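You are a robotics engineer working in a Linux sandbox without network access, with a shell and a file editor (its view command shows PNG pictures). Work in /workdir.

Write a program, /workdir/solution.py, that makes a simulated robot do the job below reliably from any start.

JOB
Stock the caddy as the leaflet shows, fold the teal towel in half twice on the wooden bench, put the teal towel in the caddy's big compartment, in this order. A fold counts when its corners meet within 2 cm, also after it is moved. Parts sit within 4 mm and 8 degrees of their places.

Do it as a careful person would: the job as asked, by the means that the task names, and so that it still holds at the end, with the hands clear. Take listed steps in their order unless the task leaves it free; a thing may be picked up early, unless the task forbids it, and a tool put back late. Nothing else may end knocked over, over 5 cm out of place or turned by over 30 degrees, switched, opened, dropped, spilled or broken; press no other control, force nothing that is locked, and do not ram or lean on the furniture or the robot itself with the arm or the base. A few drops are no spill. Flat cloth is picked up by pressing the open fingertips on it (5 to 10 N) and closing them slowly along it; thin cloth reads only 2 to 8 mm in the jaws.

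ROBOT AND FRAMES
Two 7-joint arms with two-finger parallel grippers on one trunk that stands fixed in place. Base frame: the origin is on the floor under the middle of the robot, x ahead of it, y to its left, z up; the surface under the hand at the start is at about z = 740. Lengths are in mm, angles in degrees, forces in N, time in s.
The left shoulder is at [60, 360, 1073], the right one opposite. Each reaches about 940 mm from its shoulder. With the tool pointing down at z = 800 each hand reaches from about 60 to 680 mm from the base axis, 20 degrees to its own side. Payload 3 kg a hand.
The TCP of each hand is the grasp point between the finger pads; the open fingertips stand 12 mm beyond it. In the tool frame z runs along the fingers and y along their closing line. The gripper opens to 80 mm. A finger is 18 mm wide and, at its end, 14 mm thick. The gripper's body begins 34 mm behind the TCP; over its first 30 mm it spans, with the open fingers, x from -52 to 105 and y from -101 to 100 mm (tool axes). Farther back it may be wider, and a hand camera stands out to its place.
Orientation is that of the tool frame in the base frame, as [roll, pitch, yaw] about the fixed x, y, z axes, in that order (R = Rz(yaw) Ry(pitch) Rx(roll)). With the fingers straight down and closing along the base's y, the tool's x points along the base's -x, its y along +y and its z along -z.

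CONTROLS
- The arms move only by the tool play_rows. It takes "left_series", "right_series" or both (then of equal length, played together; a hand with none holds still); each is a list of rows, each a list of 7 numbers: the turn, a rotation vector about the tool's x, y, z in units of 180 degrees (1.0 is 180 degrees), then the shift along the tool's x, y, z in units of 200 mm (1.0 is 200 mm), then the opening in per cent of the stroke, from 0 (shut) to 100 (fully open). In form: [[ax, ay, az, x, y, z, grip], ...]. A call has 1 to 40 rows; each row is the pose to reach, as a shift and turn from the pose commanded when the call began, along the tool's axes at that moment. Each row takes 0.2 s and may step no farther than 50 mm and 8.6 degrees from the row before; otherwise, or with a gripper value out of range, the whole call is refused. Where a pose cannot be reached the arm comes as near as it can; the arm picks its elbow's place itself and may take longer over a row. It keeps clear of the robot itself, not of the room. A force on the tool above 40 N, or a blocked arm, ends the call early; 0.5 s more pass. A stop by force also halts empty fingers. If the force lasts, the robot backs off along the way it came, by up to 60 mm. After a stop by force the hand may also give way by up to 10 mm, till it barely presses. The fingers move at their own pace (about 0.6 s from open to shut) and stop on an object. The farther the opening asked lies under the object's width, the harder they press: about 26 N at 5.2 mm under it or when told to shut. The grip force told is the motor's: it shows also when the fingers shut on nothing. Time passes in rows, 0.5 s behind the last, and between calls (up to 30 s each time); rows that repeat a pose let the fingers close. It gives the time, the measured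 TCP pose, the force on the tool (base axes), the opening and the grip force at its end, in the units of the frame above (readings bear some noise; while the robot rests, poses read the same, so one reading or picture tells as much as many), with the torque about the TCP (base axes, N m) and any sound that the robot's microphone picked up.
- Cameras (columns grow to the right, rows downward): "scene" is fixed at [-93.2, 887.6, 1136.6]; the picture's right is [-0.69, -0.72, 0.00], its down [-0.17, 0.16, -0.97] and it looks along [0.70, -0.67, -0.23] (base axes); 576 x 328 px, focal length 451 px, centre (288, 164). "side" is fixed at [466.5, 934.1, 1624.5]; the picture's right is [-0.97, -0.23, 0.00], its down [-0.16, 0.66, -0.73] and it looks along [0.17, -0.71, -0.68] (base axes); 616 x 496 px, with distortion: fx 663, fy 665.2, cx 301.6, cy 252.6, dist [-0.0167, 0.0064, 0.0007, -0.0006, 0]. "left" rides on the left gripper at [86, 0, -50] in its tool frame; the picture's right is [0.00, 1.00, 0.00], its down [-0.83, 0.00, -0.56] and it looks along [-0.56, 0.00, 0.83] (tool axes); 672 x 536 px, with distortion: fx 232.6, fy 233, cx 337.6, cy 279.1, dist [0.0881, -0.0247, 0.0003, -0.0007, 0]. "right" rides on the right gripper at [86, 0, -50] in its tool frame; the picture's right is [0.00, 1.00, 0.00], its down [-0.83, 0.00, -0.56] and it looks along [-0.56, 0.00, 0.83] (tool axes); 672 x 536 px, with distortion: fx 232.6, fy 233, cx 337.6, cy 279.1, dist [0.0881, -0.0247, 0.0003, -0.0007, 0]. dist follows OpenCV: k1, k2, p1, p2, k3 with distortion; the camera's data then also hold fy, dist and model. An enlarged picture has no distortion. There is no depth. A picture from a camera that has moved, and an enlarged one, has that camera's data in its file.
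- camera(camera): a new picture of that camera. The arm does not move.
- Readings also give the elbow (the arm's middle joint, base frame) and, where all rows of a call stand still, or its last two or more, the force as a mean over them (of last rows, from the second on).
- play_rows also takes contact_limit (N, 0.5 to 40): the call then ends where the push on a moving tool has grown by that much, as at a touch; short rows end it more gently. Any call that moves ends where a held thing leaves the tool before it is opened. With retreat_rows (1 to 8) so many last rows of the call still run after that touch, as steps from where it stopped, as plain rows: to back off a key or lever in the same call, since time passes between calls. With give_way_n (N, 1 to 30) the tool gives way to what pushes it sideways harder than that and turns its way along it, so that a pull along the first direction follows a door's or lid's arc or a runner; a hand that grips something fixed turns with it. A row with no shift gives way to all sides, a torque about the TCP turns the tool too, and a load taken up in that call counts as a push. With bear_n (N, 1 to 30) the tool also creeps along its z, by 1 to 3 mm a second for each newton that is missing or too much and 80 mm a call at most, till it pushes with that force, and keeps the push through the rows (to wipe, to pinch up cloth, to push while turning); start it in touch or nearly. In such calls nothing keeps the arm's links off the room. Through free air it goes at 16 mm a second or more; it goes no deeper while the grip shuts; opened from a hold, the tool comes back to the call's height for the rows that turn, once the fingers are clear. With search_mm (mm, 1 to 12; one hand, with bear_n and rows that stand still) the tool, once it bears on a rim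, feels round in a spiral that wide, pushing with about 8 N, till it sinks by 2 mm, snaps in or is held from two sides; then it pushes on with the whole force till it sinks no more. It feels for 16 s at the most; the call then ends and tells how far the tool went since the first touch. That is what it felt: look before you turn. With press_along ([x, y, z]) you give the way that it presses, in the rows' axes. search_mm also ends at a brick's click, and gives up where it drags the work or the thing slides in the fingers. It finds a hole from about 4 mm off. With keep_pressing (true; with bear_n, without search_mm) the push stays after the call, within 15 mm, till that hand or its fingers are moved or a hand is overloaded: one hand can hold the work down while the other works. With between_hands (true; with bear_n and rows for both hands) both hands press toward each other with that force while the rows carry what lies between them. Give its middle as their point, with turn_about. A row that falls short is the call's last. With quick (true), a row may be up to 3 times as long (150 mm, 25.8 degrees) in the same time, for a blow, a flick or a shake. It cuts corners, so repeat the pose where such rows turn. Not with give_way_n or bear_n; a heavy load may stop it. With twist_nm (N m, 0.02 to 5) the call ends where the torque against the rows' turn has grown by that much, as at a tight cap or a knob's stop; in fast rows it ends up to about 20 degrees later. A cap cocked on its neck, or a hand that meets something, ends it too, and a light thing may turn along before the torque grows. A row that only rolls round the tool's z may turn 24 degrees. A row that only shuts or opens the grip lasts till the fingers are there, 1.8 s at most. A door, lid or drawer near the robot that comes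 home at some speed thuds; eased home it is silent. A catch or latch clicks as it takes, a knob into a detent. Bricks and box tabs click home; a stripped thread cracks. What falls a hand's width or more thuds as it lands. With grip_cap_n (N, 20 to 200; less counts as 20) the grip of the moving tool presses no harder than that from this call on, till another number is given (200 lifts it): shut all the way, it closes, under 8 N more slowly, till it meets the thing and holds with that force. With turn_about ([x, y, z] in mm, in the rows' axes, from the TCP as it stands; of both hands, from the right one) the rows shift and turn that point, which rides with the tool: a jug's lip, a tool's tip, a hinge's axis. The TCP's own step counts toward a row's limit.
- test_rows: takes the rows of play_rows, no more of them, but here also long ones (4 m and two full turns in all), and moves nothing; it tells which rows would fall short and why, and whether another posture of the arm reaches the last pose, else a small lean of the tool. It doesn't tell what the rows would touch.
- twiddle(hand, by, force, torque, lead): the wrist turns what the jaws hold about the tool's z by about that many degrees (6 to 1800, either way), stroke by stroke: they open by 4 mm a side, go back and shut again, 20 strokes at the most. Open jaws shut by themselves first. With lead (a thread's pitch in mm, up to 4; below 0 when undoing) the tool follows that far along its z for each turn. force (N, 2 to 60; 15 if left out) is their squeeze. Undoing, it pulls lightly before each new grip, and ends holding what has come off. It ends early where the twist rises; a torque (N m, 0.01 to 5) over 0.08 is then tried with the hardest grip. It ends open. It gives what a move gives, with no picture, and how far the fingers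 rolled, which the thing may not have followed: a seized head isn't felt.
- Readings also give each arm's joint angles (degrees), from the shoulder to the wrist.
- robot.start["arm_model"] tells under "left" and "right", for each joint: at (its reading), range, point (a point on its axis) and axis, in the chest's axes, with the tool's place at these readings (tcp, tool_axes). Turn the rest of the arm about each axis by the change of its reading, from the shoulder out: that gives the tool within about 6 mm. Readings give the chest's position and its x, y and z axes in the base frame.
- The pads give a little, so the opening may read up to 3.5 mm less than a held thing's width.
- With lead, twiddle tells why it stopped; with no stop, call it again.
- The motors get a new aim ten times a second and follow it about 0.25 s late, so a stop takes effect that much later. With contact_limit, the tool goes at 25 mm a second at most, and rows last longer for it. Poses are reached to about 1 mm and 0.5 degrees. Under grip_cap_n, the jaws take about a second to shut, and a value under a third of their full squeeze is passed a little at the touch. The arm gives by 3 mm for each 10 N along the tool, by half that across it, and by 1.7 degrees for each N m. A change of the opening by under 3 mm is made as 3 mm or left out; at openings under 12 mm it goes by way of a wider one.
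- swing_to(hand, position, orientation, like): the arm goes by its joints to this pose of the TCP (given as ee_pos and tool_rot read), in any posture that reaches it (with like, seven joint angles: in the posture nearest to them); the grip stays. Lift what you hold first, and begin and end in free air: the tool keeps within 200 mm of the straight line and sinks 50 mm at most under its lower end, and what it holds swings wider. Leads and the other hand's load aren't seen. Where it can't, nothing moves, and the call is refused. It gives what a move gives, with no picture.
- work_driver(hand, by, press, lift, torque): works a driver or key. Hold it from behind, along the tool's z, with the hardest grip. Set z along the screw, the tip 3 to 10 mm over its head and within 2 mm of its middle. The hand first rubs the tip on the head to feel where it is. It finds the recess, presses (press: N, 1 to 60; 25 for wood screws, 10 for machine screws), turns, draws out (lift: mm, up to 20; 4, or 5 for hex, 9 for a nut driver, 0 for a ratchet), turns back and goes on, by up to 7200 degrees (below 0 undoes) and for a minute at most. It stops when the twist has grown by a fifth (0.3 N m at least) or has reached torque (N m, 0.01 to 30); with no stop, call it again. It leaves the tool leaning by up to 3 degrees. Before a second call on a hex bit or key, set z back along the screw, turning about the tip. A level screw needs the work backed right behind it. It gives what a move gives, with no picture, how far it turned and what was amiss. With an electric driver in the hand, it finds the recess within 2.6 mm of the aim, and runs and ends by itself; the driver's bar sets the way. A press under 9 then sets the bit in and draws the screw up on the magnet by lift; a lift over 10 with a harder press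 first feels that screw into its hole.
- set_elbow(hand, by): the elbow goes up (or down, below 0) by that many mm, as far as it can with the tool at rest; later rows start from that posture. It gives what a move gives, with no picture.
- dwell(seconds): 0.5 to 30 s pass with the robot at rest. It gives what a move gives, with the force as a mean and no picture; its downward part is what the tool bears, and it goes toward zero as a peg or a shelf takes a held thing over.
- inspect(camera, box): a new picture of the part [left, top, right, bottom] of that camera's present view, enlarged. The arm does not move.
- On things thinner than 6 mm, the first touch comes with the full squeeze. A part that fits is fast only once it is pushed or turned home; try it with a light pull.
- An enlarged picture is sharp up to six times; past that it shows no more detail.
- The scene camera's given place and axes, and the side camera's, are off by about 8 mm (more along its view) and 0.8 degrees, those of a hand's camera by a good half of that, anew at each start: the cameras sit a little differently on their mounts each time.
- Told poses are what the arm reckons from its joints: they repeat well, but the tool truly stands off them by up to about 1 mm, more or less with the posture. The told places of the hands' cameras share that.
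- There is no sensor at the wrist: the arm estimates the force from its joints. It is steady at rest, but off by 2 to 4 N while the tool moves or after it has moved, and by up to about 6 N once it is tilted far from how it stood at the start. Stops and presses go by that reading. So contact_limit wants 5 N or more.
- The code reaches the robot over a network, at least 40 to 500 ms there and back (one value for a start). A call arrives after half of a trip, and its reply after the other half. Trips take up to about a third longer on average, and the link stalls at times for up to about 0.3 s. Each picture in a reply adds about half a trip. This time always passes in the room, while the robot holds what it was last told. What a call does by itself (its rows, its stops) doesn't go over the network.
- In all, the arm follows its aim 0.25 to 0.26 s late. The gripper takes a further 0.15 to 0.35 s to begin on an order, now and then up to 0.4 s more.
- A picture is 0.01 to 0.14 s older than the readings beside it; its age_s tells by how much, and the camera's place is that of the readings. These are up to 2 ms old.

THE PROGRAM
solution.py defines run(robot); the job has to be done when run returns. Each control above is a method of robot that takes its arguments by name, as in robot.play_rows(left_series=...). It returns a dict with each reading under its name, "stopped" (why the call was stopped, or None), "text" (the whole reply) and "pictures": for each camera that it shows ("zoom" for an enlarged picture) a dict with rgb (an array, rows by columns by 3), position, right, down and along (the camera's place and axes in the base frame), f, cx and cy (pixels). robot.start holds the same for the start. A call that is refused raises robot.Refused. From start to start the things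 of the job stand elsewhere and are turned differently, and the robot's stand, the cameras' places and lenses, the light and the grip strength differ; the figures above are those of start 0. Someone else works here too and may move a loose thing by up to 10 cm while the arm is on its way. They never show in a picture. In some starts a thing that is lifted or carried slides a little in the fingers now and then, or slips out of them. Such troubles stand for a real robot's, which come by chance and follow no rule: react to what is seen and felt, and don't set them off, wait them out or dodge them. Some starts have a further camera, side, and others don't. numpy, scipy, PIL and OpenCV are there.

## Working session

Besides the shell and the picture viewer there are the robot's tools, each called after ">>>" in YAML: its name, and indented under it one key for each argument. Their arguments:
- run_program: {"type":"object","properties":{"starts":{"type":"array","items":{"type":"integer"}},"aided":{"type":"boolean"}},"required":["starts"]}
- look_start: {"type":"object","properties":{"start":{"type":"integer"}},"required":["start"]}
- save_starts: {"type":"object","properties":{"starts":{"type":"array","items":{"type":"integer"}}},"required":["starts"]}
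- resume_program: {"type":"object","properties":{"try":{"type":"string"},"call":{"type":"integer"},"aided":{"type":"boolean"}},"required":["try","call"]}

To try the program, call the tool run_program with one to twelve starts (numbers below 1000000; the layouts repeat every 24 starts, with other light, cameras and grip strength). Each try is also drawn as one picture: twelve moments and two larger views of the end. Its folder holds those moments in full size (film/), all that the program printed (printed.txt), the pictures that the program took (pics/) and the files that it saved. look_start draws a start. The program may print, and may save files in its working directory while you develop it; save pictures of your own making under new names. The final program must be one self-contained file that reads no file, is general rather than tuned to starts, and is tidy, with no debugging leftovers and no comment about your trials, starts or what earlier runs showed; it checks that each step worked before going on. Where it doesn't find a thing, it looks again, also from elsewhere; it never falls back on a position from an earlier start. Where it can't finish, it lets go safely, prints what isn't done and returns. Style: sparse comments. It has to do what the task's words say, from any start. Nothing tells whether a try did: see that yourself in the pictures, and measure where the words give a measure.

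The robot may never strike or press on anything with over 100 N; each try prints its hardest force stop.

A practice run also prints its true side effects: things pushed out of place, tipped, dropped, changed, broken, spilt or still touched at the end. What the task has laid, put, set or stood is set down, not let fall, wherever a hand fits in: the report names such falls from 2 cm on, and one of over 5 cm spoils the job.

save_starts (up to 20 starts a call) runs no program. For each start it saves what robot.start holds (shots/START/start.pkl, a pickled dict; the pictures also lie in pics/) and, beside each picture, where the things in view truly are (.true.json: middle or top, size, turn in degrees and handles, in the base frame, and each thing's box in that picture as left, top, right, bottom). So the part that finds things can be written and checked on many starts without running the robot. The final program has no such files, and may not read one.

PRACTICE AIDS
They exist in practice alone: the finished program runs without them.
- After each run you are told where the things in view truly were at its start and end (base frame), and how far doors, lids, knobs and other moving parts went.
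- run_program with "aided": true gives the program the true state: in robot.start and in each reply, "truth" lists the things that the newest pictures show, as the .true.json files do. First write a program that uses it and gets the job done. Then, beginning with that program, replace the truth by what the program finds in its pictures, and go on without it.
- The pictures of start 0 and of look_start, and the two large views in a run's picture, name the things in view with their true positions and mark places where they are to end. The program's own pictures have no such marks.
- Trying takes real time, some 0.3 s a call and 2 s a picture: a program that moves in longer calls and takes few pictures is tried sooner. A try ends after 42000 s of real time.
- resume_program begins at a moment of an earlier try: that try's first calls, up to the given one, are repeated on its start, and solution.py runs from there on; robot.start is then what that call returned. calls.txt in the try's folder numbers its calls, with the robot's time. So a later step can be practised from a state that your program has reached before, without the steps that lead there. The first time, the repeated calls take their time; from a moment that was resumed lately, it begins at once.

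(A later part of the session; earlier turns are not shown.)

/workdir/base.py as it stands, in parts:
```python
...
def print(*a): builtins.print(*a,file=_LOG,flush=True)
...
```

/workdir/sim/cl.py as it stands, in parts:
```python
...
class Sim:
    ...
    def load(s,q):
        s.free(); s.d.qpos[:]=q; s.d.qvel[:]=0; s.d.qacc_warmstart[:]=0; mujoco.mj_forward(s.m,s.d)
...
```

```bash
cd /workdir && cat src/d_find.py
```

```text
# ---------------------------------------------------------------- fitting shapes to pictures

# hue from, hue to, saturation from, saturation to
COLOURS = dict(red=(-10, 9, 125, 255), orange=(14, 33, 130, 255), yellow=(41, 66, 105, 255),
               green=(110, 150, 70, 255), blue=(200, 240, 70, 255), purple=(256, 310, 42, 160),
               pink=(-45, 9, 20, 118))
TONES = dict(red=(1, 0, 0), orange=(1, 0.3, 0), yellow=(1, 1, 0), green=(0, 1, 0), blue=(-0.2, 0.3, 1),
             purple=(0.7, 0.3, 1), pink=(1, 0.7, 0.8))


def showing(view, colour):
    hue, saturation, value = cv2.split(cv2.cvtColor(cv2.GaussianBlur(view.rgb, (0, 0), 0.7), cv2.COLOR_RGB2HSV_FULL))
    first, last, pale, deep = COLOURS[colour]
    fits = (hue * (360 / 256) - first) % 360 <= last - first
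    glare = (colour == "pink") & (value > 215) & (saturation < 36)
    return np.maximum(fits & (saturation >= pale) & (saturation <= deep) & (value > 45), 0.5 * glare).astype(np.float32)


def arc(middle, radius, a=(1, 0, 0), b=(0, 1, 0), half=180.0):
    t = np.radians(np.linspace(-half, half, 6 + int(radius * half / 80)))
    return middle + radius * (np.outer(np.cos(t), a) + np.outer(np.sin(t), b))


def stroke(a, b, step):
    return np.linspace(a, b, 2 + int(dist(a, b) / step))


def shift(way, step, count):
    return np.r_[np.multiply(way, step), 0, 0, 0], count


def swivel(axis, step, count):
    return np.r_[0, 0, 0, np.multiply(axis, step)], count


def marks(edges):
    """An edge is a line and the change of colour toward its left, or None where any change will do."""
    points = np.vstack([line for line, _ in edges])
    ahead = np.vstack([np.gradient(line, axis=0) for line, _ in edges])
    tones = np.vstack([np.tile(np.zeros(3) if tone is None else unit(tone), (len(line), 1)) for line, tone in edges])
    return points, ahead, tones, np.ones(len(points))


class Sight:
    """The marks of some edges that a view shows."""

    def __init__(self, view, edges):
        seen = view.shows(edges[0])
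        self.view, (self.points, ahead, self.tones, self.weights) = view, [column[seen] for column in edges]
        along = view.project(self.points + 0.1 * ahead) - view.project(self.points)
        self.along = (along / np.maximum(np.linalg.norm(along, axis=1, keepdims=True), 1e-9)).astype(np.float32)

    def scores(self, pivot, tries, blur):
        turns = Rotation.from_rotvec(tries[:, 3:], degrees=True).as_matrix()
        q = self.view.project((self.points - pivot) @ turns.transpose(0, 2, 1) + (pivot + tries[:, :3])[:, None])
        du, dv = (cv2.remap(s, q.astype(np.float32), None, cv2.INTER_LINEAR) for s in self.view.slopes(blur))
        change = du * self.along[:, 1:] - dv * self.along[:, :1]
        size = np.where(self.tones.any(1), (change * self.tones.astype(np.float32)).sum(2), np.linalg.norm(change, axis=2))
        return np.sqrt(np.maximum(size, 0)) @ self.weights

    def clarity(self, pivot, best):
        astray = [np.r_[self.view.axes[:, :2] @ toward(angle) * 7, 0, 0, 0] for angle in range(0, 360, 30)]
        fit, *others = self.scores(pivot, best + np.array([np.zeros(6), *astray]), 0.6)
        return float(fit / max(np.median(others), 1e-6))


def seek(sights, pivot, moves, possible=None):
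    """Tries so many steps of each move either way and lays the sights' marks on their pictures' edges.

    Returns the pivot's new place, the turn about it, and how clearly the edges stand out there."""
    sights = [sight for sight in sights if len(sight.points) >= 12]
    if not sights:
        return pivot, np.eye(3), 0.0
    steps, counts = np.array([m[0] for m in moves]), [m[1] for m in moves]
    pixels_per_step = np.linalg.norm(steps[0, :3]) * sights[0].view.f[0] / dist(pivot, sights[0].view.eye)
    best = np.zeros(6)
    for scale in (1, 0.45, 0.2, 0.08):
        grid = np.stack(np.meshgrid(*[np.arange(-n, n + 1) for n in counts]), -1).reshape(-1, len(moves))
        tries = best + scale * grid @ steps
        tries = tries if possible is None else tries[possible(tries)]
        scores = sum(sight.scores(pivot, tries, max(0.6, 0.4 * scale * pixels_per_step)) for sight in sights)
        best, counts = tries[scores.argmax()], [2] * len(moves)
    clarity = float(np.mean([sight.clarity(pivot, best) for sight in sights]))
    return pivot + best[:3], Rotation.from_rotvec(best[3:], degrees=True).as_matrix(), clarity


# ---------------------------------------------------------------- the bench

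def bench_corner(view, warmth):
    """The near right corner of the bench top, whose red is at least so much above its blue; or None."""
    red, _, blue = cv2.split(cv2.GaussianBlur(view.rgb.astype(np.float32), (0, 0), 1.5))
    wood = ((red > 80) & (red - blue > warmth * (red + blue))).astype(np.float32)
    plan = Plan((300, -900), (900, -100), 3.0)
    line = plan.outline(plan.draw(view, wood, BENCH_Z) > 0.5)
    if line is None or cv2.contourArea(line.astype(np.float32)) < 30000:
        return None
    corner = at(np.percentile(line, 5, axis=0), BENCH_Z)
    edges = [(stroke(corner + (0, 5, 0), corner + (0, 330, 0), 5)[::-1], (1, 0.7, 0.3)),
             (stroke(corner + (5, 0, 0), corner + (330, 0, 0), 5), (1, 0.7, 0.3))]
    corner, _, clarity = seek([Sight(view, marks(edges))], corner, [shift((1, 0, 0), 2, 8), shift((0, 1, 0), 2, 8)])
    return corner[:2] if clarity > 1.5 else None


# ---------------------------------------------------------------- the caddy

# along the caddy, across it, height of the top, inner and outer radius
SOCKETS = dict(red=(-45, 107, 785, 7.1, 11.5), yellow=(0, 107, 785, 7.1, 11.5), green=(45, 107, 785, 7.1, 11.5),
               blue=(-108, 107, 785, 19, 23), orange=(108, 107, 785, 19, 23),
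               purple=(108, 20, 762, 22, 26), pink=(108, -76, 762, 22, 26))
WALLS = [((-143.7, -133.6), (143.7, -133.6)), ((143.7, -133.6), (143.7, 133.6)), ((143.7, 133.6), (-143.7, 133.6)),
         ((-143.7, 133.6), (-143.7, -133.6)), ((-143.7, 77.8), (143.7, 77.8)), ((73.6, -133.6), (73.6, 77.8))]
FLOOR_Z, WALL_Z, FUNNEL = 744.0, 774.0, 2.0


class Caddy:
    def __init__(self, xy, yaw):
        self.xy, self.yaw = np.array(xy[:2], float), float(yaw)

    def point(self, along, across, z):
        return at(self.xy + along * toward(self.yaw) + across * toward(self.yaw + 90), z)

    def socket(self, colour):
        return self.point(*SOCKETS[colour][:3])

    def compartment(self):
        return self.point(-35, -28, FLOOR_Z)[:2]

    def mouth(self, colour):
        inner, outer = SOCKETS[colour][3:]
        return [(arc(self.socket(colour) - FUNNEL * UP, inner)[::-1], TONES[colour]),
                (arc(self.socket(colour), outer), TONES[colour])]

    def walls(self, aside=0.0):
        return [stroke(*[self.point(*(end + aside * leftward(unit(np.subtract(b, a)))), WALL_Z) for end in (a, b)], 11)
                for a, b in WALLS]

    def fitted(self, view, step=1.5, count=4):
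        edges = [edge for colour in SOCKETS for edge in self.mouth(colour)]
        edges += [(line, (-1, -1, -1)) for line in self.walls(1.25)]
        edges += [(line, None if i < 4 else (1, 1, 1)) for i, line in enumerate(self.walls(-1.25))]
        moves = [shift((1, 0, 0), step, count), shift((0, 1, 0), step, count), swivel(UP, step / 2.2, count)]
        middle, turn, clarity = seek([Sight(view, marks(edges))], self.point(0, 0, WALL_Z), moves)
        return Caddy(middle, self.yaw + heading(turn[:, 0])), clarity

    def aim(self, view, colour, taken):
        """A socket's mouth as a near view shows it, from its own rim and those of its free neighbours."""
        near = [c for c in SOCKETS if c not in taken and dist(self.socket(c), self.socket(colour)) < 100]
        edges = [edge for c in near + [colour] for edge in self.mouth(c)]
        moves = [shift(way, 0.8, 3) for way in np.eye(3)] + [swivel(UP, 0.4, 2)]
        middle, _, clarity = seek([Sight(view, marks(edges))], self.socket(colour), moves)
        return middle, clarity


def spot_caddy(view):
    """Where the sockets' colours make the caddy's pattern, or None."""
    plan = Plan((350, -550), (1200, 700), 3.0)
    signs = {}
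    for colour, (_, _, z, _, radius) in SOCKETS.items():
        share = cv2.GaussianBlur(plan.draw(view, showing(view, colour), z - 4), (0, 0), radius / 4)
        signs[colour] = np.sqrt(np.maximum(share, 0))
    best = 0, None
    for yaw in range(0, 360, 3):
        offsets = {c: np.round(Caddy((0, 0), yaw).socket(c)[:2] / plan.pitch).astype(int) for c in SOCKETS}
        votes = sum(np.roll(signs[c], -offsets[c], (0, 1)) for c in SOCKETS)
        peak = np.unravel_index(votes.argmax(), votes.shape)
        if votes[peak] > best[0]:
            best = votes[peak], Caddy(plan.xy[peak], yaw)
    note("caddy votes", best[0])
    return best[1].fitted(view, 2.5, 6)[0] if best[0] > 3 else None


def socket_marks(view, caddy, step):
    rough = caddy.fitted(view, step, 5)[0]
    moves = [shift((1, 0, 0), step / 2, 5), shift((0, 1, 0), step / 2, 5)]
    fits = {c: seek([Sight(view, marks(rough.mouth(c)))], rough.socket(c), moves) for c in SOCKETS if view.shows(rough.socket(c), 25)}
    return [(view, colour, view.project(middle)) for colour, (middle, _, clarity) in fits.items() if clarity > 1.5]


def find_mount(views, caddy):
    """The camera's mounting error that makes all views agree on the sockets, and their usual miss in pixels."""
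    usual = np.array([5, 5, 5, 0.5, 0.5, 0.5])

    def misses(x):
        for view in views:
            view.remount(x[:6] * usual)
        guess = Caddy(x[6:8], x[8])
        return np.concatenate([view.project(guess.socket(colour)) - uv for view, colour, uv in found] + [0.2 * x[:6]])

    x = np.r_[np.zeros(6), caddy.xy, caddy.yaw]
    for step in (2.5, 1.0):
        found = [mark for view in views for mark in socket_marks(view, Caddy(x[6:8], x[8]), step)]
        if len(found) < 4 * len(views):
            return np.zeros(6), caddy, np.inf
        for scale in (3.0, 0.4):
            x = least_squares(misses, x, loss="cauchy", f_scale=scale).x
        miss = float(np.percentile(np.abs(misses(x)), 85))
    note("marks", len(found))
    return x[:6] * usual, Caddy(x[6:8], x[8]), miss


# ---------------------------------------------------------------- brushes, bottles and jars

@dataclass
class Kind:
    """A round part; heights count along its axis from the end that goes into the socket."""
    name: str
    profile: list   # height, radius
    sides: list     # radius, from, to
    rims: list      # radius, height, facing up (1) or down (-1), brighter above (1) or below (-1)
    painted: list   # radius, from, to
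    bands: list     # radius, from, to, shade
    held_at: float = field(compare=False)
    width: float = field(compare=False)
    opening: float = field(compare=False)


OWN, WHITE, BLACK = range(3)
BRUSH = Kind("brush", [(0, 4.7), (2, 6.25), (102, 6.25), (103, 7.5), (108, 8.3)],
             [(6.25, 4, 101), (8.3, 107, 121), (10.5, 135, 148), (5, 154, 154)],
             [(4.7, 0, -1, 0), (6.25, 102, 0, -1), (8.5, 121, 0, 1)], [(6.25, 4, 98)],
             [(8, 106, 118, BLACK)], 79, 12.5, 24)
BOTTLE = Kind("bottle", [(0, 16), (2, 17.8), (83, 17.8), (94, 11), (106, 11), (107, 7.5), (122, 7.5)],
              [(17.8, 2, 83), (11, 95, 106), (7.5, 107, 122)],
              [(17.8, 0, -1, 0), (17.8, 80, 0, 0), (11, 93, 0, 0), (11, 106, 1, 0), (7.5, 122, 1, 0)],
              [(17.8, 34, 44), (16, 85, 88)], [(17.8, 5, 30, OWN), (11, 97, 104, WHITE), (7.5, 110, 119, WHITE)], 102, 22, 38)
JAR = Kind("jar", [(0, 19.5), (2, 20.7), (36, 20.7), (37, 22), (48, 22)],
           [(20.7, 2, 35), (22, 37, 48)], [(20.7, 0, -1, 0), (22, 36, 0, 0), (22, 48, 1, 0)],
           [(22, 38, 46)], [(20.7, 17, 32, WHITE)], 43, 44, 56)
SPARE_HOLDS = [replace(BRUSH, held_at=52), replace(BRUSH, held_at=24), replace(BOTTLE, held_at=62, width=35.6, opening=48)]
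KINDS = dict(red=BRUSH, yellow=BRUSH, green=BRUSH, blue=BOTTLE, orange=BOTTLE, purple=JAR, pink=JAR)


class Part:
    def __init__(self, colour, foot, axis=UP, kind=None):
        self.colour, self.kind = colour, kind or KINDS[colour]
        self.foot, self.axis = np.array(foot, float), unit(axis)
        self.upright = self.axis[2] > 0.99

    def point(self, height):
        return self.foot + height * self.axis

    def holds(self):
        """The part with each place where it can be held."""
        spare = [kind for kind in SPARE_HOLDS if kind == self.kind and not self.upright]
        return [self] + [Part(self.colour, self.foot, self.axis, kind) for kind in spare]

    def lowest(self):
        heights, radii = np.array(self.kind.profile).T
        return float((self.foot[2] + heights * self.axis[2] - radii * np.hypot(*self.axis[:2])).min())

    def lines(self, eye):
        off = eye - self.foot
        level = off @ self.axis
        a = unit(off - level * self.axis)
        b = np.cross(self.axis, a)
        half = lambda radius: np.arccos(min(radius / max(off @ a, 1e-6), 1))
        lines = [arc(self.point(h), r, a, b, 180 if facing * (level - h) > 0 else np.degrees(half(r)) + 1)
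                 for r, h, facing, _ in self.kind.rims]
        for r, low, high in self.kind.sides:
            if high > low and off @ a > 1.3 * r:
                for side in (1, -1):
                    out = r * (a * np.cos(half(r)) + side * b * np.sin(half(r)))
                    lines.append(stroke(self.point(low) + out, self.point(high) + out, 3))
        return lines

    def fitted(self, views, moves, height=None):
        pivot = self.point(height or self.kind.held_at)
        tones = [sign * (np.array(TONES[self.colour]) + 0.3) if sign else None for *_, sign in self.kind.rims]
        sights = [Sight(view, marks(list(zip_longest(self.lines(view.eye), tones)))) for view in views]
        middle, turn, clarity = seek(sights, pivot, moves)
        return self.carried(To(pivot, np.eye(3)), To(middle, turn)), clarity

    def settled(self, view, step=1.5, count=5):
        """Fitted as something that rests on a level surface."""
        moves = [shift((1, 0, 0), step, count), shift((0, 1, 0), step, count)]
        return self.fitted([view], moves + [swivel(UP, step, 4)] * (not self.upright))

    def carried(self, start, end):
        turn = end.R @ start.R.T
        return Part(self.colour, end.p + turn @ (self.foot - start.p), turn @ self.axis, self.kind)

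    def surface(self, eye, bands):
        """Points on these bands that face the eye, and points just beside them; both told from the foot."""
        b = unit(np.cross(self.axis, self.foot - eye))
        a = np.cross(self.axis, b)
        spots = [(h, r) for r, low, high in bands for h in np.linspace(low, high, 2 + int(high - low) // 9)]
        inner = [h * self.axis + r * (k * b + np.sqrt(1 - k * k) * a) for h, r in spots for k in (-0.7, 0, 0.7)]
        outer = [h * self.axis + (r + 5) * k * b for h, r in spots for k in (-1, 1)]
        if bands is JAR.painted and unit(eye - self.foot) @ self.axis > 0.3:
            inner, outer = np.vstack([inner, arc(48 * self.axis, 16, a, b)[::6]]), arc(48 * self.axis, 28, -a, b, 100)
        return np.array(inner), np.array(outer)

    def paint(self, view, mask, feet):
        """For each of these places of the foot, how well the part's colour fills its shape and stops beside it."""
        inner, outer = (view.sample(mask, feet[:, None] + points) for points in self.surface(view.eye, self.kind.painted))
        return inner.mean(1) - (outer > 0.6).mean(1)

    def resemblance(self, view, shades, feet):
        """The same, with the part's white and black bands."""
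        bands = [view.sample(shades[shade], feet[:, None] + self.surface(view.eye, [band])[0]).mean(1) for *band, shade in self.kind.bands]
        return self.paint(view, shades[OWN], feet) + 0.5 * np.mean(bands, axis=0)

    def likeness(self, view):
        return float(self.paint(view, showing(view, self.colour), self.foot[None])[0])

    def cloud(self):
        a, b = square_to(self.axis)
        widest = lambda height: max(r for r, _, high in self.kind.sides if high >= height)
        return np.vstack([arc(self.point(h), widest(h) if self.upright else r, a, b)[::3]
                          for r, low, high in self.kind.sides for h in np.arange(high, max(low, 25) - 1, -14)])


class Held:
    """A part in the jaws, with the edges that it showed when they closed; all in the tool's axes."""

    def __init__(self, part, view, pose, width):
        self.camera, self.width = view.seen_from(pose), width
        view, part = self.bare(view, pose), part.carried(pose, TOOL)
        centred = Part(part.colour, part.foot * (1, 0, 1), part.axis * (1, 0, 1), part.kind)
        self.part = centred.fitted([view], [shift((0, 1, 0), 0.5, 2)])[0]
        self.edges = self.imprint(view)

    def bare(self, view, pose):
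        view = view.seen_from(pose)
        for box in finger_boxes(self.width):
            view.cover(box[:3] + CUBE * (box[3:] + 1))
        return view

    def imprint(self, view):
        part = self.part
        heights, radii = np.array(part.kind.profile).T
        du, dv = view.slopes(1.2)
        strongest = (du * du + dv * dv).argmax(2)[..., None]
        slope = np.concatenate([np.take_along_axis(s, strongest, 2) for s in (du, dv)], 2)
        v, u = np.nonzero(cv2.Canny(*cv2.split((slope * 64).astype(np.int16)), 130, 260, L2gradient=True))
        rays = view.rays(np.column_stack([u, v]))
        ahead = np.abs(rays[:, 1]) < 0.45
        u, v = u[ahead], v[ahead]
        along = view.eye + rays[ahead, None] * np.arange(40, 190, 0.5)[:, None]
        h = (along - part.foot) @ part.axis
        gap = np.linalg.norm(along - part.foot - h[..., None] * part.axis, axis=2) - np.interp(h, heights, radii)
        gap = np.maximum(gap, np.maximum(-h, h - heights[-1]))
        keep = np.flatnonzero(gap.min(1) < 1.8)
        keep = keep[::len(keep) // 700 + 1]
        u, v, gap = u[keep], v[keep], gap[keep]
        normal = slope[v, u] / np.linalg.norm(slope[v, u], axis=1, keepdims=True)
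        tones = du[v, u] * normal[:, :1] + dv[v, u] * normal[:, 1:]
        tones *= ((gap.min(1) < -1.8) / np.linalg.norm(tones, axis=1))[:, None]
        lengthwise = np.abs(normal[:, 0]) > 0.7
        weights = (np.where(lengthwise, lengthwise.sum(), (~lengthwise).sum()) / max(len(u), 1)) ** -0.6
        return along[keep, np.maximum(gap, 0).argmin(1)], normal[:, ::-1] * (-1, 1) @ view.axes[:, :2].T, tones, weights

    def follow(self, view, sunk=-99.0):
        """The part as it sits now, in the base frame: it may have slid or swung between the pads."""
        R = view.axes @ self.camera.axes.T
        pose = To(view.eye - R @ self.camera.eye, R)
        view = self.bare(view, pose)
        edges = [column[(self.edges[0] - self.part.foot) @ self.part.axis > sunk + 5] for column in self.edges]
        if len(edges[0]) < 12:
            return self.part.carried(TOOL, pose)
        pivot = edges[0].mean(0)
        sight = unit((pivot - view.eye) * (1, 0, 1))
        moves = [shift(np.cross(sight, (0, 1, 0)), 1.2, 22), shift(sight, 2.5, 7), swivel((0, 1, 0), 2.5, 8), shift((0, 1, 0), 0.5, 0)]

        def between_pads(tries):
            turns = Rotation.from_rotvec(tries[:, 3:], degrees=True)
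            feet = turns.apply(self.part.foot - pivot) + pivot + tries[:, :3]
            return np.linalg.norm(np.cross(feet, turns.apply(self.part.axis)), axis=1) < max(13, off_middle + 1)

        off_middle = np.linalg.norm(np.cross(self.part.foot, self.part.axis))
        middle, turn, clarity = seek([Sight(view, edges)], pivot, moves, between_pads)
        part = self.part.carried(To(pivot, np.eye(3)), To(middle, turn))
        note("follow", part.foot - self.part.foot, "swing", np.degrees(np.cross(self.part.axis, part.axis)[1]), "clar", clarity * 10)
        dump(held=self.part.carried(TOOL, pose), fine=part.carried(TOOL, pose), view=view, now=pose, edges=self.edges)
        if dist(part.foot, self.part.foot) < 2 and part.axis @ self.part.axis > 0.999:
            part = self.part
        elif sunk < 0:
            points, ahead, tones, weights = self.edges
            self.part, self.edges = part, ((points - pivot) @ turn.T + middle, ahead @ turn.T, tones, weights)
        return part.carried(TOOL, pose)


def shades_in(view, colour, caddy):
    """Where a view shows a part's own colour, white and black. On the part's socket, its colour says little."""
    own, socket = showing(view, colour), np.zeros_like(view.clear)
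    rings = np.vstack([arc(at(caddy.socket(colour), z), SOCKETS[colour][4] + 2) for z in (FLOOR_Z, SOCKETS[colour][2])])
    if view.shows(rings, -150).all():
        cv2.fillConvexPoly(socket, cv2.convexHull(view.project(rings).astype(np.int32)), 1)
    _, saturation, value = cv2.split(cv2.cvtColor(view.rgb, cv2.COLOR_RGB2HSV))
    white, black = (saturation < 45) & (value > 130), np.clip((130.0 - value) / 60, 0, 1.5) * (saturation < 110)
    own[(value < 130) & (saturation < 45)] = 0
    return own * (1 - np.float32(0.6) * socket), white.astype(np.float32), black.astype(np.float32)


def spot_part(view, colour, caddy, plan):
    """The likeliest place of a loose part in this view, and how well it fits: a brush lying, the others standing."""
    kind, shades = KINDS[colour], shades_in(view, colour, caddy)
    radius, low, high = kind.painted[-1]
    axes, z = ([at(toward(a), 0) for a in range(0, 360, 10)], BENCH_Z + 18) if kind == BRUSH else ([UP], FLOOR_Z - (kind == BOTTLE))
    coloured = plan.draw(view, shades[OWN], z + axes[0][2] * (low + high) / 2) > 0.7
    spots = plan.xy[ndimage.distance_transform_edt(~coloured) * plan.pitch < 0.8 * radius]
    spots = spots[np.linalg.norm(spots - caddy.socket(colour)[:2], axis=1) > 30]
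    spots = spots[::len(spots) * len(axes) // 60000 + 1]
    guesses = []
    for axis, tile in product(axes, np.unique(spots // 200, axis=0)):
        feet = np.insert(spots[(spots // 200 == tile).all(1)], 2, z, axis=1) - axis * (1, 1, 0) * (low + high) / 2
        scores = Part(colour, np.median(feet, 0), axis).resemblance(view, shades, feet)
        for _ in range(1 if kind == BRUSH else 2):
            best = scores.argmax()
            guesses.append((scores[best], Part(colour, feet[best], axis)))
            scores[np.linalg.norm(feet - feet[best], axis=1) < 12] = -1
    fits = [part.settled(view, 2.0) for _, part in sorted(guesses, key=lambda g: -g[0])[:4]]
    fits = [(clarity + float(part.resemblance(view, shades, part.foot[None])[0]), part) for part, clarity in fits]
    score, part = max(fits, key=lambda f: f[0], default=(0, None))
    note("spotted", colour, score * 10)
    return score, part


def square_to(axis):
    a = unit(np.cross(axis, (0.6, 0.8, 0.01)))
    return a, np.cross(axis, a)


def guesses_at(colour, cells):
    """Ways for a part to stand, lean or lie with its coloured band at these points: each an axis and places of the foot."""
    kind = KINDS[colour]
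    radius, low, high = kind.painted[0]
    slopes = range(-90, 91, 15) if kind == JAR else (-30, -20, -10, 0, 10, 20, 30, 45, 60, 75, 90)
    for slope in np.radians(slopes):
        for angle in np.linspace(0, 360, int(np.cos(slope) * (24 if kind == JAR else 40)) + 1, endpoint=False):
            axis = at(toward(angle) * np.cos(slope), np.sin(slope))
            feet = cells - (low + high) / 2 * axis
            lowest = feet[:, 2] + Part(colour, np.zeros(3), axis).lowest()
            rests = (lowest > BENCH_Z - 8) & (lowest < (FLOOR_Z + 8 if abs(axis[2]) > 0.95 else WALL_Z + 14))
            if rests.any():
                yield axis, feet[rests]


def locate(views, colour, caddy, near):
    """How a part stands, leans or lies that these views show near a place, and how well it fits there."""
    kind, shades = KINDS[colour], [shades_in(view, colour, caddy) for view in views]
    plan = Plan(near - 250, near + 250, 4.0)
    cells = np.stack([np.dstack([plan.xy, np.full(plan.xy.shape[:2], z)]) for z in range(746, 850, 4)]).reshape(-1, len(plan.xy), 3)
    votes = sum(view.sample(s[OWN], cells) ** 2 for view, s in zip(views, shades))
    cells, votes = cells[votes > 1.1], votes[votes > 1.1]
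    cells = cells[np.argsort(-votes)[:max(400, (votes > 2.5).sum())]]
    cells = cells[::len(cells) // 400 + 1]

    def likeness(part, feet):
        return np.mean([part.resemblance(view, s, feet) for view, s in zip(views, shades)], axis=0)

    def likeliest(axis, feet):
        scores = likeness(Part(colour, np.median(feet, 0), axis), feet)
        return scores.max(), Part(colour, feet[scores.argmax()], axis)

    def rated(part, clarity):
        return clarity + float(likeness(part, part.foot[None])[0]) - abs(part.lowest() - FLOOR_Z) / 200, part

    def refined(part, shifts, swivels):
        across = square_to(part.axis)
        moves = [shift(way, 2.0, shifts) for way in (*across, 1.5 * part.axis)] + [swivel(way, 4.0, swivels) for way in across]
        part, clarity = part.fitted(views, [move for move in moves if move[1]], np.mean(kind.painted[0][1:]))
        return rated(part, clarity)

    tried = []
    for _, part in sorted((likeliest(*guess) for guess in guesses_at(colour, cells)), key=lambda g: -g[0]):
        if len(tried) < 7 and all(part.axis @ other.axis < 0.9 or dist(part.foot, other.foot) > 25 for other in tried):
            tried.append(part)
    fits = sorted((refined(refined(part, 3, 0)[1], 0, 4) for part in tried), key=lambda f: -f[0])
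    fits = [refined(part, 2, 2) for _, part in fits[:3]]
    standing = [(Part(colour, at(caddy.socket(colour), FLOOR_Z)), 0.7)]
    cells = cells[np.linalg.norm(cells[:, :2] - caddy.socket(colour)[:2], axis=1) > 40]
    if len(cells) and kind != BRUSH:
        standing.append((likeliest(UP, cells * (1, 1, 0) + (FLOOR_Z - 1) * UP)[1], 2.0))
    for part, step in standing:
        part, clarity = part.fitted(views, [shift(way, step, 4) for way in np.eye(3)[:2]])
        fits.append(rated(part, clarity + 0.2))
    for score, part in fits: note("  guess", part.foot, part.axis * 10, score * 10)
    return max(fits, key=lambda f: f[0])
```

```bash
cd /workdir && cat src/e_room.py src/c_outline.py && cat sumr.sh && cat dev.py q19.py
```

```text
# ---------------------------------------------------------------- room for the hand

# middle and half size of the boxes that make up the hand, in the tool's axes
HAND_BOXES = np.array([(0, 0, -73, 25, 101, 37), (-40, 0, -66, 12, 18, 19), (91, 0, -66, 18, 18, 18),
                       (50, 0, -85, 30, 8, 16), (0, 0, -200, 44, 44, 90), (0, 65, -130, 35, 30, 20)], float)
FINGER_BOXES = np.array([(0, 7, 3, 9, 7, 9), (0, 10, -12, 10, 8, 6), (0, 14, -27, 12, 9, 9)], float)
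CUBE = np.array([(x, y, z) for x in (-1, 1) for y in (-1, 1) for z in (-1, 1)])
FINGERTIP, AMPLE = 12.0, 14.0


def finger_boxes(opening):
    finger = FINGER_BOXES + (0, opening / 2, 0, 0, 0, 0)
    return np.vstack([finger, finger * (1, -1, 1, 1, 1, 1)])


def clearance(hand, p, R, joint, opening, cloud):
    """How near the hand, and the forearm that ends at `joint`, come to these points or to the bench."""
    boxes = np.vstack([HAND_BOXES, finger_boxes(opening)])
    beyond = np.abs(((cloud - p) @ R)[:, None] - boxes[:, :3]) - boxes[:, 3:]
    hand_gap = (np.linalg.norm(np.maximum(beyond, 0), axis=2) + np.minimum(beyond.max(2), 0)).min()
    bench_gap = (p[2] + HAND_BOXES[:, :3] @ R[2] - HAND_BOXES[:, 3:] @ np.abs(R[2])).min() - FLOOR_Z - 3
    arm = unit(SHOULDER[hand] - joint)
    nearest = joint + np.outer(np.clip((cloud - joint) @ arm, 0, 400), arm)
    return min(hand_gap, bench_gap, np.linalg.norm(cloud - nearest, axis=1).min() - 65, joint[2] - 65 - FLOOR_Z)


def backing(R):
    """A hand that comes from the side backs off before it rises."""
    return -32 * R[:, 2] * (R[2, 2] > -0.55)


def merit(hand, p, R, opening, cloud):
    """The lesser of room and ease, up to what is ample; below 0 where the pose won't do."""
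    ease, joint = posture(hand, p, R)
    if ease < -3:
        return -99.0
    shifts = [share * backing(R) for share in (0, 0.5, 1)] if backing(R).any() else [0]
    return min(ease, AMPLE - 2, *[clearance(hand, p + s, R, joint + s, opening, cloud) for s in shifts]) + ease / 7


def poses_at(hand, part, tilt, cloud, grip, raised, least):
    """The hand's poses, tilted so much from a part's axis, that hold it as `grip` tells (in the tool's axes).

    They come with their merits, the best first, and are raised where the fingertips need the room."""
    point, opening = part.point(grip.kind.held_at), grip.kind.opening
    near = cloud[np.linalg.norm(cloud - point, axis=1) < np.where(cloud[:, 2] > 800, 450, 240)]
    near = near if len(near) else cloud
    if part.upright:
        frame = about("z", bearing(hand, point))
    else:
        frame = about("z", heading(part.axis)) @ about("y", np.degrees(np.arccos(part.axis[2])))
    floor, rated = np.clip(part.lowest(), BENCH_Z, FLOOR_Z) + 1, []
    for spin in range(0, 360, 9):
        R = frame @ tool(spin, tilt)
        p = point - R @ grip.point(grip.kind.held_at)
        lift = max(raised, floor - p[2] + np.abs(R[2]) @ (9, opening / 2 + 12, FINGERTIP))
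        p = p + lift * UP
        if R[2, 2] < -0.35 and abs(R[2, 1]) < 0.4 and lift < 10.5 and slack(hand, p, R) > -15:
            score = merit(hand, p, R, opening, near)
            twist = (yaw_and_tilt(hand, p, R)[0] - bearing(hand, p) + (45 if hand == LEFT else -45)) / 100
            if score > least:
                rated.append((score - twist ** 4 * (1 if R[2, 2] < -0.9 else 0.3) - 25 * abs(R[2, 1]) * (not part.upright), To(p, R)))
    return sorted(rated, key=lambda r: -r[0])


class Room:
    """What is known to stand on the bench."""

    def __init__(self, corner, caddy):
        self.corner, self.caddy, self.parts = corner, caddy, {}
        self.leaflet = np.array([at(caddy.xy + (205 + 0.58 * z, y), BENCH_Z + z)
                                 for z in range(0, 270, 24) for y in range(-216, 217, 24)])
        self.plan = Plan(corner + 5, (caddy.xy[0] + 260, corner[1] + 1235), 3.0)
        self.stocked = []

    def seated(self, colour):
        return Part(colour, at(self.caddy.socket(colour), FLOOR_Z))

    def is_seated(self, part):
        return part.upright and dist(part.foot, self.seated(part.colour).foot) < 6

    def cloud(self, without=None):
        sockets = [arc(self.caddy.socket(c), SOCKETS[c][4])[::3] for c in SOCKETS]
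        parts = [self.seated(c) if c in self.stocked else self.parts[c] for c in {*self.parts, *self.stocked} - {without}]
        return np.vstack([self.leaflet, *self.caddy.walls(), *sockets, *[part.cloud() for part in parts]])


# ---------------------------------------------------------------- the towel's outline

SIDE, SPREAD = 291.5, 295.0


def resample(line, step=2.0):
    closed = np.vstack([line, line[:1]])
    closed = ndimage.gaussian_filter1d(closed[:-1].astype(float), 1.5, axis=0, mode="wrap")
    closed = np.vstack([closed, closed[:1]])
    s = np.r_[0, np.cumsum(np.linalg.norm(np.diff(closed, axis=0), axis=1))]
    t = np.arange(0, s[-1], step)
    return np.column_stack([np.interp(t, s, closed[:, 0]), np.interp(t, s, closed[:, 1])])


def fit_line(points):
    middle = points.mean(0)
    way = np.linalg.svd(points - middle, full_matrices=False)[2][0]
    way = way if way @ (points[-1] - points[0]) > 0 else -way
    return middle, way, float(np.abs((points - middle) @ leftward(way)).max())


def crossing(p, u, q, v):
    return p + u * ((q - p) @ leftward(v)) / (u @ leftward(v))


class Outline:
    """The towel's outline on the bench, counterclockwise, a point every 2 mm."""

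    def __init__(self, line):
        self.points = resample(line)
        self.area = float(cv2.contourArea(self.points.astype(np.float32)))
        m = cv2.moments(self.points.astype(np.float32))
        self.middle = np.array([m["m10"], m["m01"]]) / max(m["m00"], 1e-6)

    def run(self, index, start, end):
        """The points from `start` to `end` mm along the outline, counted from a point."""
        steps = np.arange(start // 2, end // 2, 1 if end > start else -1).astype(int)
        return self.points[(index + steps) % len(self.points)]

    def depth(self, p):
        return cv2.pointPolygonTest(self.points.astype(np.float32), (float(p[0]), float(p[1])), True)

    def straight(self, index, side):
        """How far an edge runs on from a corner without a kink."""
        length = 40
        while length < 320:
            if fit_line(self.run(index, side * 6, side * (length + 10)))[2] > 3 + 0.035 * length:
                break
            if fit_line(self.run(index, side * (length - 30), side * (length + 10)))[2] > 3.5:
                break
            length += 6
        return length

    def corners(self):
        """Sharp corners between straight edges, the likeliest true corner first."""
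        p = self.points
        ahead, behind = np.roll(p, -9, 0) - p, p - np.roll(p, 9, 0)
        bend = np.degrees(np.arctan2(behind[:, 0] * ahead[:, 1] - behind[:, 1] * ahead[:, 0], (ahead * behind).sum(1)))
        found = []
        for i in np.flatnonzero((bend > 50) & (bend == ndimage.maximum_filter1d(bend, 17, mode="wrap"))):
            (pa, ua, ra), (pb, ub, rb) = fit_line(self.run(i, 6, 36)), fit_line(self.run(i, -6, -36))
            angle = np.degrees(np.arccos(np.clip(ua @ ub, -1, 1)))
            if not 35 < angle < 135:
                continue
            tip = crossing(pa, ua, pb, ub)
            edges = {side: self.straight(i, side) for side in (1, -1)}
            doubt = abs(angle - 85) / 15 + dist(tip, p[i]) / 3 + (ra + rb) / 2
            score = (min(max(edges.values()), 120) + min(min(edges.values()), 120)) / 50 - doubt
            found.append(dict(index=i, tip=tip, inward=unit(ua + ub), angle=angle, edges=edges, score=score))
        return sorted(found, key=lambda c: -c["score"])

    def corner_near(self, xy, within=25):
        tips = [c["tip"] for c in self.corners() if dist(c["tip"], xy) < within]
        return min(tips, key=lambda tip: dist(tip, xy), default=None)


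class Square:
    """The spread towel's shape, laid on as much of an outline as it fits."""

    def __init__(self, outline, bench):
        points = outline.points[(outline.points > bench + 6).all(1)]

        def gaps(x):
            return np.abs((points - x[:2]) @ about("z", x[2])[:2, :2]).max(1) - SPREAD / 2

        def guesses(angle):
            axes = about("z", angle)[:2, :2]
            middles = np.array([(points @ axes).min(0) + SPREAD / 2, (points @ axes).max(0) - SPREAD / 2])
            return [np.r_[axes @ (u, v), angle] for u in middles[:, 0] for v in middles[:, 1]]

        def support(x):
            gap = gaps(x)
            return np.exp(-(gap / 4) ** 2).sum() - (gap > 8).sum()

        x = max((x for angle in range(-45, 45) for x in guesses(angle)), key=support)
        x = least_squares(gaps, x, loss="cauchy", f_scale=2).x
        self.middle, self.yaw = x[:2], x[2]
        grid = np.mgrid[-1:1:29j, -1:1:29j].reshape(2, -1).T * (SPREAD / 2 - 5) @ about("z", self.yaw)[:2, :2].T + self.middle
        grid = grid[(grid > bench + 6).all(1)]
        self.bare = grid[[outline.depth(p) < 0 for p in grid]]
        self.filled = 1 - len(self.bare) / max(len(grid), 1)

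    def toward(self, angle, far):
        return self.middle + far * toward(self.yaw + angle)


class Box:
    """The rectangle round a folded towel; its size counts along the axes nearest to x and y."""

    def __init__(self, outline):
        self.yaw = wrap(4 * cv2.minAreaRect(outline.points.astype(np.float32))[2]) / 4
        axes = about("z", self.yaw)[:2, :2]
        low, high = np.percentile(outline.points @ axes, (3, 97), axis=0)
        self.middle, self.size = axes @ (low + high) / 2, high - low
        self.filled = outline.area / self.size.prod()

    def point(self, ahead, left):
        return self.middle + about("z", self.yaw)[:2, :2] @ (self.size * (ahead, left) / 2)

    def folds(self):
        """How many neat folds give this shape; 0 for any other shape."""
        if self.filled < 0.88 or not 136 < self.size[0] < 168:
            return 0
        return 1 if 278 < self.size[1] < 312 else 2 if 136 < self.size[1] < 170 else 0


def towel_outline(view, plan):
    mask = plan.draw(view, tealness(view.rgb), BENCH_Z + 2) > 0.4
    line = plan.outline(cv2.morphologyEx(mask.astype(np.uint8), cv2.MORPH_OPEN, np.ones((3, 3), np.uint8)))
    if line is None or cv2.contourArea(line.astype(np.float32)) < 4000:
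        return None
    outline = Outline(line)
    inner = ndimage.binary_erosion(ndimage.binary_closing(mask, iterations=4), iterations=7).astype(np.float32)
    light = np.log(plan.draw(view, view.rgb[..., :2].sum(2, np.float32), BENCH_Z + 2) + 10) * inner
    fine, broad = (cv2.GaussianBlur(light, (0, 0), r) / (cv2.GaussianBlur(inner, (0, 0), r) + 1e-6) for r in (3, 11))
    outline.creases = plan.xy[::10, ::10][((np.abs(fine - broad) > 0.04) & (inner > 0))[::10, ::10]]
    return outline
#!/bin/bash
# sumr.sh NNN : one line per start
for r in runs/$1_*; do echo ${r:5} $(grep GAPS $r/log.txt | cut -d' ' -f4-) located $(grep -c located $r/log.txt) missed $(grep -c MISSED $r/log.txt) slips $(grep -c "left the tool" $r/log.txt) stopped $(grep -c stopped $r/log.txt) drags $(grep -c " drag " $r/log.txt) refused $(grep " drag " $r/log.txt | grep -c False) spread $(grep -c "SPREAD$" $r/log.txt) f2 $(grep -c FOLD2 $r/log.txt) short $(grep -c " short " $r/log.txt) $(grep -h "Failed:" $r/log.txt); done


# ---------------------------------------------------------------- DEV ONLY
import time as _time
_LOG = open("log.txt", "w")
def _fmt(w):
    if isinstance(w, (np.ndarray, list, tuple)):
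        try:
            a = np.array(w, float)
            return str(np.round(a, 1 if np.abs(a).max() < 100 else 0).tolist()).replace(".0,", ",").replace(".0]", "]").replace(" ", "")
        except Exception:
            return str(w)
    return "%.1f" % w if isinstance(w, (float, np.floating)) else str(w)
class Spy:
    me = None; origin = np.zeros(3)
    def __init__(s, robot):
        s._r = robot; s.start = robot.start; s.Refused = robot.Refused; s.n = 0; s.t = robot.start.get("t", 0)
        s.truth = {t["name"]: t for t in robot.start.get("truth", [])}; Spy.me = s
    def __getattr__(s, k):
        f = getattr(s._r, k)
        def call(**kw):
            r = f(**kw); s.n += 1; s.t = r.get("t", s.t)
            if k in ("camera", "inspect"):
                for t in r.get("truth", []):
                    s.truth[t["name"]] = t
                    if t["name"] == "teal towel" and DEV_TOWEL:
                        note("  TRUTH", kw["camera"], np.array(t["own_corners"]) - Spy.origin, "top", t["top_z"], "open", str(t["lies_open"]))
            return r
        return call
DEV_TOWEL = True
def note(*words):
    s = Spy.me
    print("%3d %5.1f" % (s.n, s.t) if s else "", *map(_fmt, words), file=_LOG, flush=True)

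def dump(**kw):
    if not Spy.me.truth: return
    import pickle
    s = Spy.me; t = s.truth.get(kw["held"].colour + " " + kw["held"].kind.name); c = {"brush": 77, "bottle": 61, "jar": 24}[kw["held"].kind.name]; note("  TRUE tilt", t["tilt"], "err prior", (kw["held"].point(c) - t["centre"]) @ kw["now"].R, "fit", (kw["fine"].point(c) - t["centre"]) @ kw["now"].R, np.degrees(np.arccos(kw["fine"].axis[2])))
    out = {k: ([vars(x) for x in v] if isinstance(v, list) else {a: b for a, b in vars(v).items() if a != "kind"} if hasattr(v, "__dict__") else v) for k, v in kw.items()}
    pickle.dump((out, t), open("jaws%03d.pkl" % s.n, "wb"))
_run = run
def run(robot):
    global DEV_TOWEL
    DEV_TOWEL = False
    robot = Spy(robot)
    _fs = fold_and_stow
    def fs(h, room):
        global DEV_TOWEL
        DEV_TOWEL = True; Spy.origin = np.r_[room.corner, 0]; note("STOCKING DONE"); _fs(h, room)
    globals()["fold_and_stow"] = fs
    _run(robot)
    if "teal towel" in robot.truth:
        cs = np.array(robot.truth["teal towel"]["own_corners"])
        note("GAPS", sorted(round(dist(cs[i], cs[j])) for i in range(4) for j in range(i)))
```

```bash
cd /workdir && cp -r src src_068 && ls shots | head -50 | tr '\n' ' ' && python3 - <<'E'
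import json,glob,collections
for s in range(24):
    f=glob.glob(f'shots/{s}/pics/*.true.json')
    seen={}
    for g in f:
        d=json.load(open(g))
        things=d if isinstance(d,list) else d.get('things',d)
        for t in things:
            seen[t['name']]=t
    print(s, {k.split()[0]:(round(v['centre'][2],1) if 'centre' in v else None) for k,v in seen.items() if 'bottle' in k or 'jar' in k})
print(list(seen))
E
cat t_pre.py
```

```text
0 1 10 11 12 13 14 15 16 17 18 19 2 20 21 22 23 3 4 5 6 7 8 9 0 {'orange': 805.0, 'blue': 805.0, 'purple': 768.0, 'pink': 768.0}
1 {'orange': 801.0, 'blue': 805.0, 'purple': 768.0, 'pink': 768.0}
2 {'orange': 801.0, 'blue': 805.0, 'purple': 768.0, 'pink': 768.0}
3 {'orange': 801.0, 'blue': 805.0, 'purple': 768.0, 'pink': 768.0}
4 {'orange': 805.0, 'blue': 805.0, 'purple': 768.0, 'pink': 768.0}
5 {'orange': 801.0, 'blue': 805.0, 'purple': 768.0, 'pink': 768.0}
6 {'orange': 801.0, 'blue': 805.0, 'purple': 768.0, 'pink': 768.0}
7 {'orange': 805.0, 'blue': 805.0, 'purple': 768.0, 'pink': 768.0}
8 {'orange': 801.0, 'blue': 805.0, 'purple': 768.0, 'pink': 768.0}
9 {'orange': 801.0, 'blue': 805.0, 'purple': 768.0, 'pink': 768.0}
10 {'orange': 801.0, 'blue': 805.0, 'purple': 768.0, 'pink': 768.0}
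11 {'orange': 801.0, 'blue': 805.0, 'purple': 768.0, 'pink': 768.0}
12 {'orange': 801.0, 'blue': 805.0, 'purple': 768.0, 'pink': 768.0}
13 {'orange': 801.0, 'blue': 805.0, 'purple': 768.0, 'pink': 768.0}
14 {'orange': 801.0, 'blue': 805.0, 'purple': 768.0, 'pink': 768.0}
15 {'orange': 801.0, 'blue': 805.0, 'purple': 768.0, 'pink': 768.0}
16 {'orange': 805.0, 'blue': 801.0, 'purple': 768.0, 'pink': 768.0}
17 {'orange': 801.0, 'blue': 805.0, 'purple': 768.0, 'pink': 768.0}
18 {'orange': 801.0, 'blue': 805.0, 'purple': 768.0, 'pink': 768.0}
19 {'orange': 805.0, 'blue': 805.0, 'purple': 768.0, 'pink': 768.0}
20 {'orange': 805.0, 'blue': 805.0, 'purple': 768.0, 'pink': 768.0}
21 {'orange': 801.0, 'blue': 805.0, 'purple': 768.0, 'pink': 768.0}
22 {'orange': 801.0, 'blue': 805.0, 'purple': 768.0, 'pink': 768.0}
23 {'orange': 805.0, 'blue': 805.0, 'purple': 768.0, 'pink': 768.0}
['grey caddy', 'green brush', 'red brush', 'yellow brush', 'orange bottle', 'blue bottle', 'purple jar', 'pink jar', 'teal towel', 'wooden bench', "caddy's big compartment", 'white drying tray']
import re,sys,numpy as np
rows=[]
for run in sys.argv[1:]:
    L=[l for l in open(run+'/log.txt').read().splitlines() if ' test ' not in l]
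    tr=None
    for i,l in enumerate(L):
        if ' transfer ' in l: tr=l.split()
        if 'before grasp' in l:
            w=l.split(); nxt=[x for x in L[i+1:i+9]]
            if not any(' holds ' in x for x in nxt[:2]): continue
            t=next((x for x in nxt if 'TRUE tilt' in x),None)
            if t is None: continue
            e=np.array(eval(t.split()[7])); fit=np.array(eval(t.split()[9]))
            trs=[x.split() for x in L[:i] if ' transfer ' in x]; col=trs[-1][4]
            hv=next((x.split() for x in nxt if ' hover ' in x),None)
            rows.append((run[5:],int(w[0]),col,eval(w[5]),float(w[7]),float(w[9]),e,np.linalg.norm(e),np.linalg.norm(fit),trs[-1][10]))
print(len(rows))
for kind in (('red','yellow','green'),('blue','orange'),('pink','purple')):
    r=[x for x in rows if x[2] in kind]; print(kind,len(r),'err pct',np.percentile([x[7] for x in r],(50,90,97)).round(1),'clarity pct',np.percentile([x[4] for x in r],(2,10,50)).round(1),'move',np.percentile([np.linalg.norm(x[3]) for x in r],(50,90,98)).round(1))
for x in rows:
    if min(x[7],x[8])>4.5: print(*x[:7],round(x[8],1),x[9])
```

```bash
cd /workdir && ls runs/068_start152 | head -30; ls runs/068_start152/film | head -20; ls runs/068_start152/pics | tail -8; cat runs/068_start152/printed.txt | head; for f in runs/068_start152/*.txt runs/068_start152/*.json; do echo == $f; wc $f; done; df -h /workdir | tail -1
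```

```text
calls.txt
film
film.png
jaws041.pkl
jaws044.pkl
jaws060.pkl
jaws063.pkl
jaws079.pkl
jaws082.pkl
jaws098.pkl
jaws102.pkl
jaws106.pkl
jaws110.pkl
jaws142.pkl
jaws145.pkl
jaws161.pkl
jaws164.pkl
jaws180.pkl
jaws183.pkl
jaws199.pkl
jaws203.pkl
jaws209.pkl
jaws215.pkl
jaws220.pkl
jaws276.pkl
jaws300.pkl
jaws303.pkl
log.txt
pics
printed.txt
00_0s.png
01_27s.png
02_67s.png
03_94s.png
04_138s.png
05_178s.png
06_250s.png
07_313s.png
08_437s.png
09_548s.png
10_718s.png
11_768s.png
448_right.json
448_right.png
452_right.json
452_right.png
455_right.json
455_right.png
462_left.json
462_left.png
Done: the caddy is stocked, and the towel lies folded in its big compartment.
== runs/068_start152/calls.txt
 412 1648 8560 runs/068_start152/calls.txt
== runs/068_start152/log.txt
  282  2532 17895 runs/068_start152/log.txt
== runs/068_start152/printed.txt
 1 14 78 runs/068_start152/printed.txt
== runs/068_start152/*.json
/dev/vda        252G   24G   58G  30% /wc: 'runs/068_start152/*.json': No such file or directory
```

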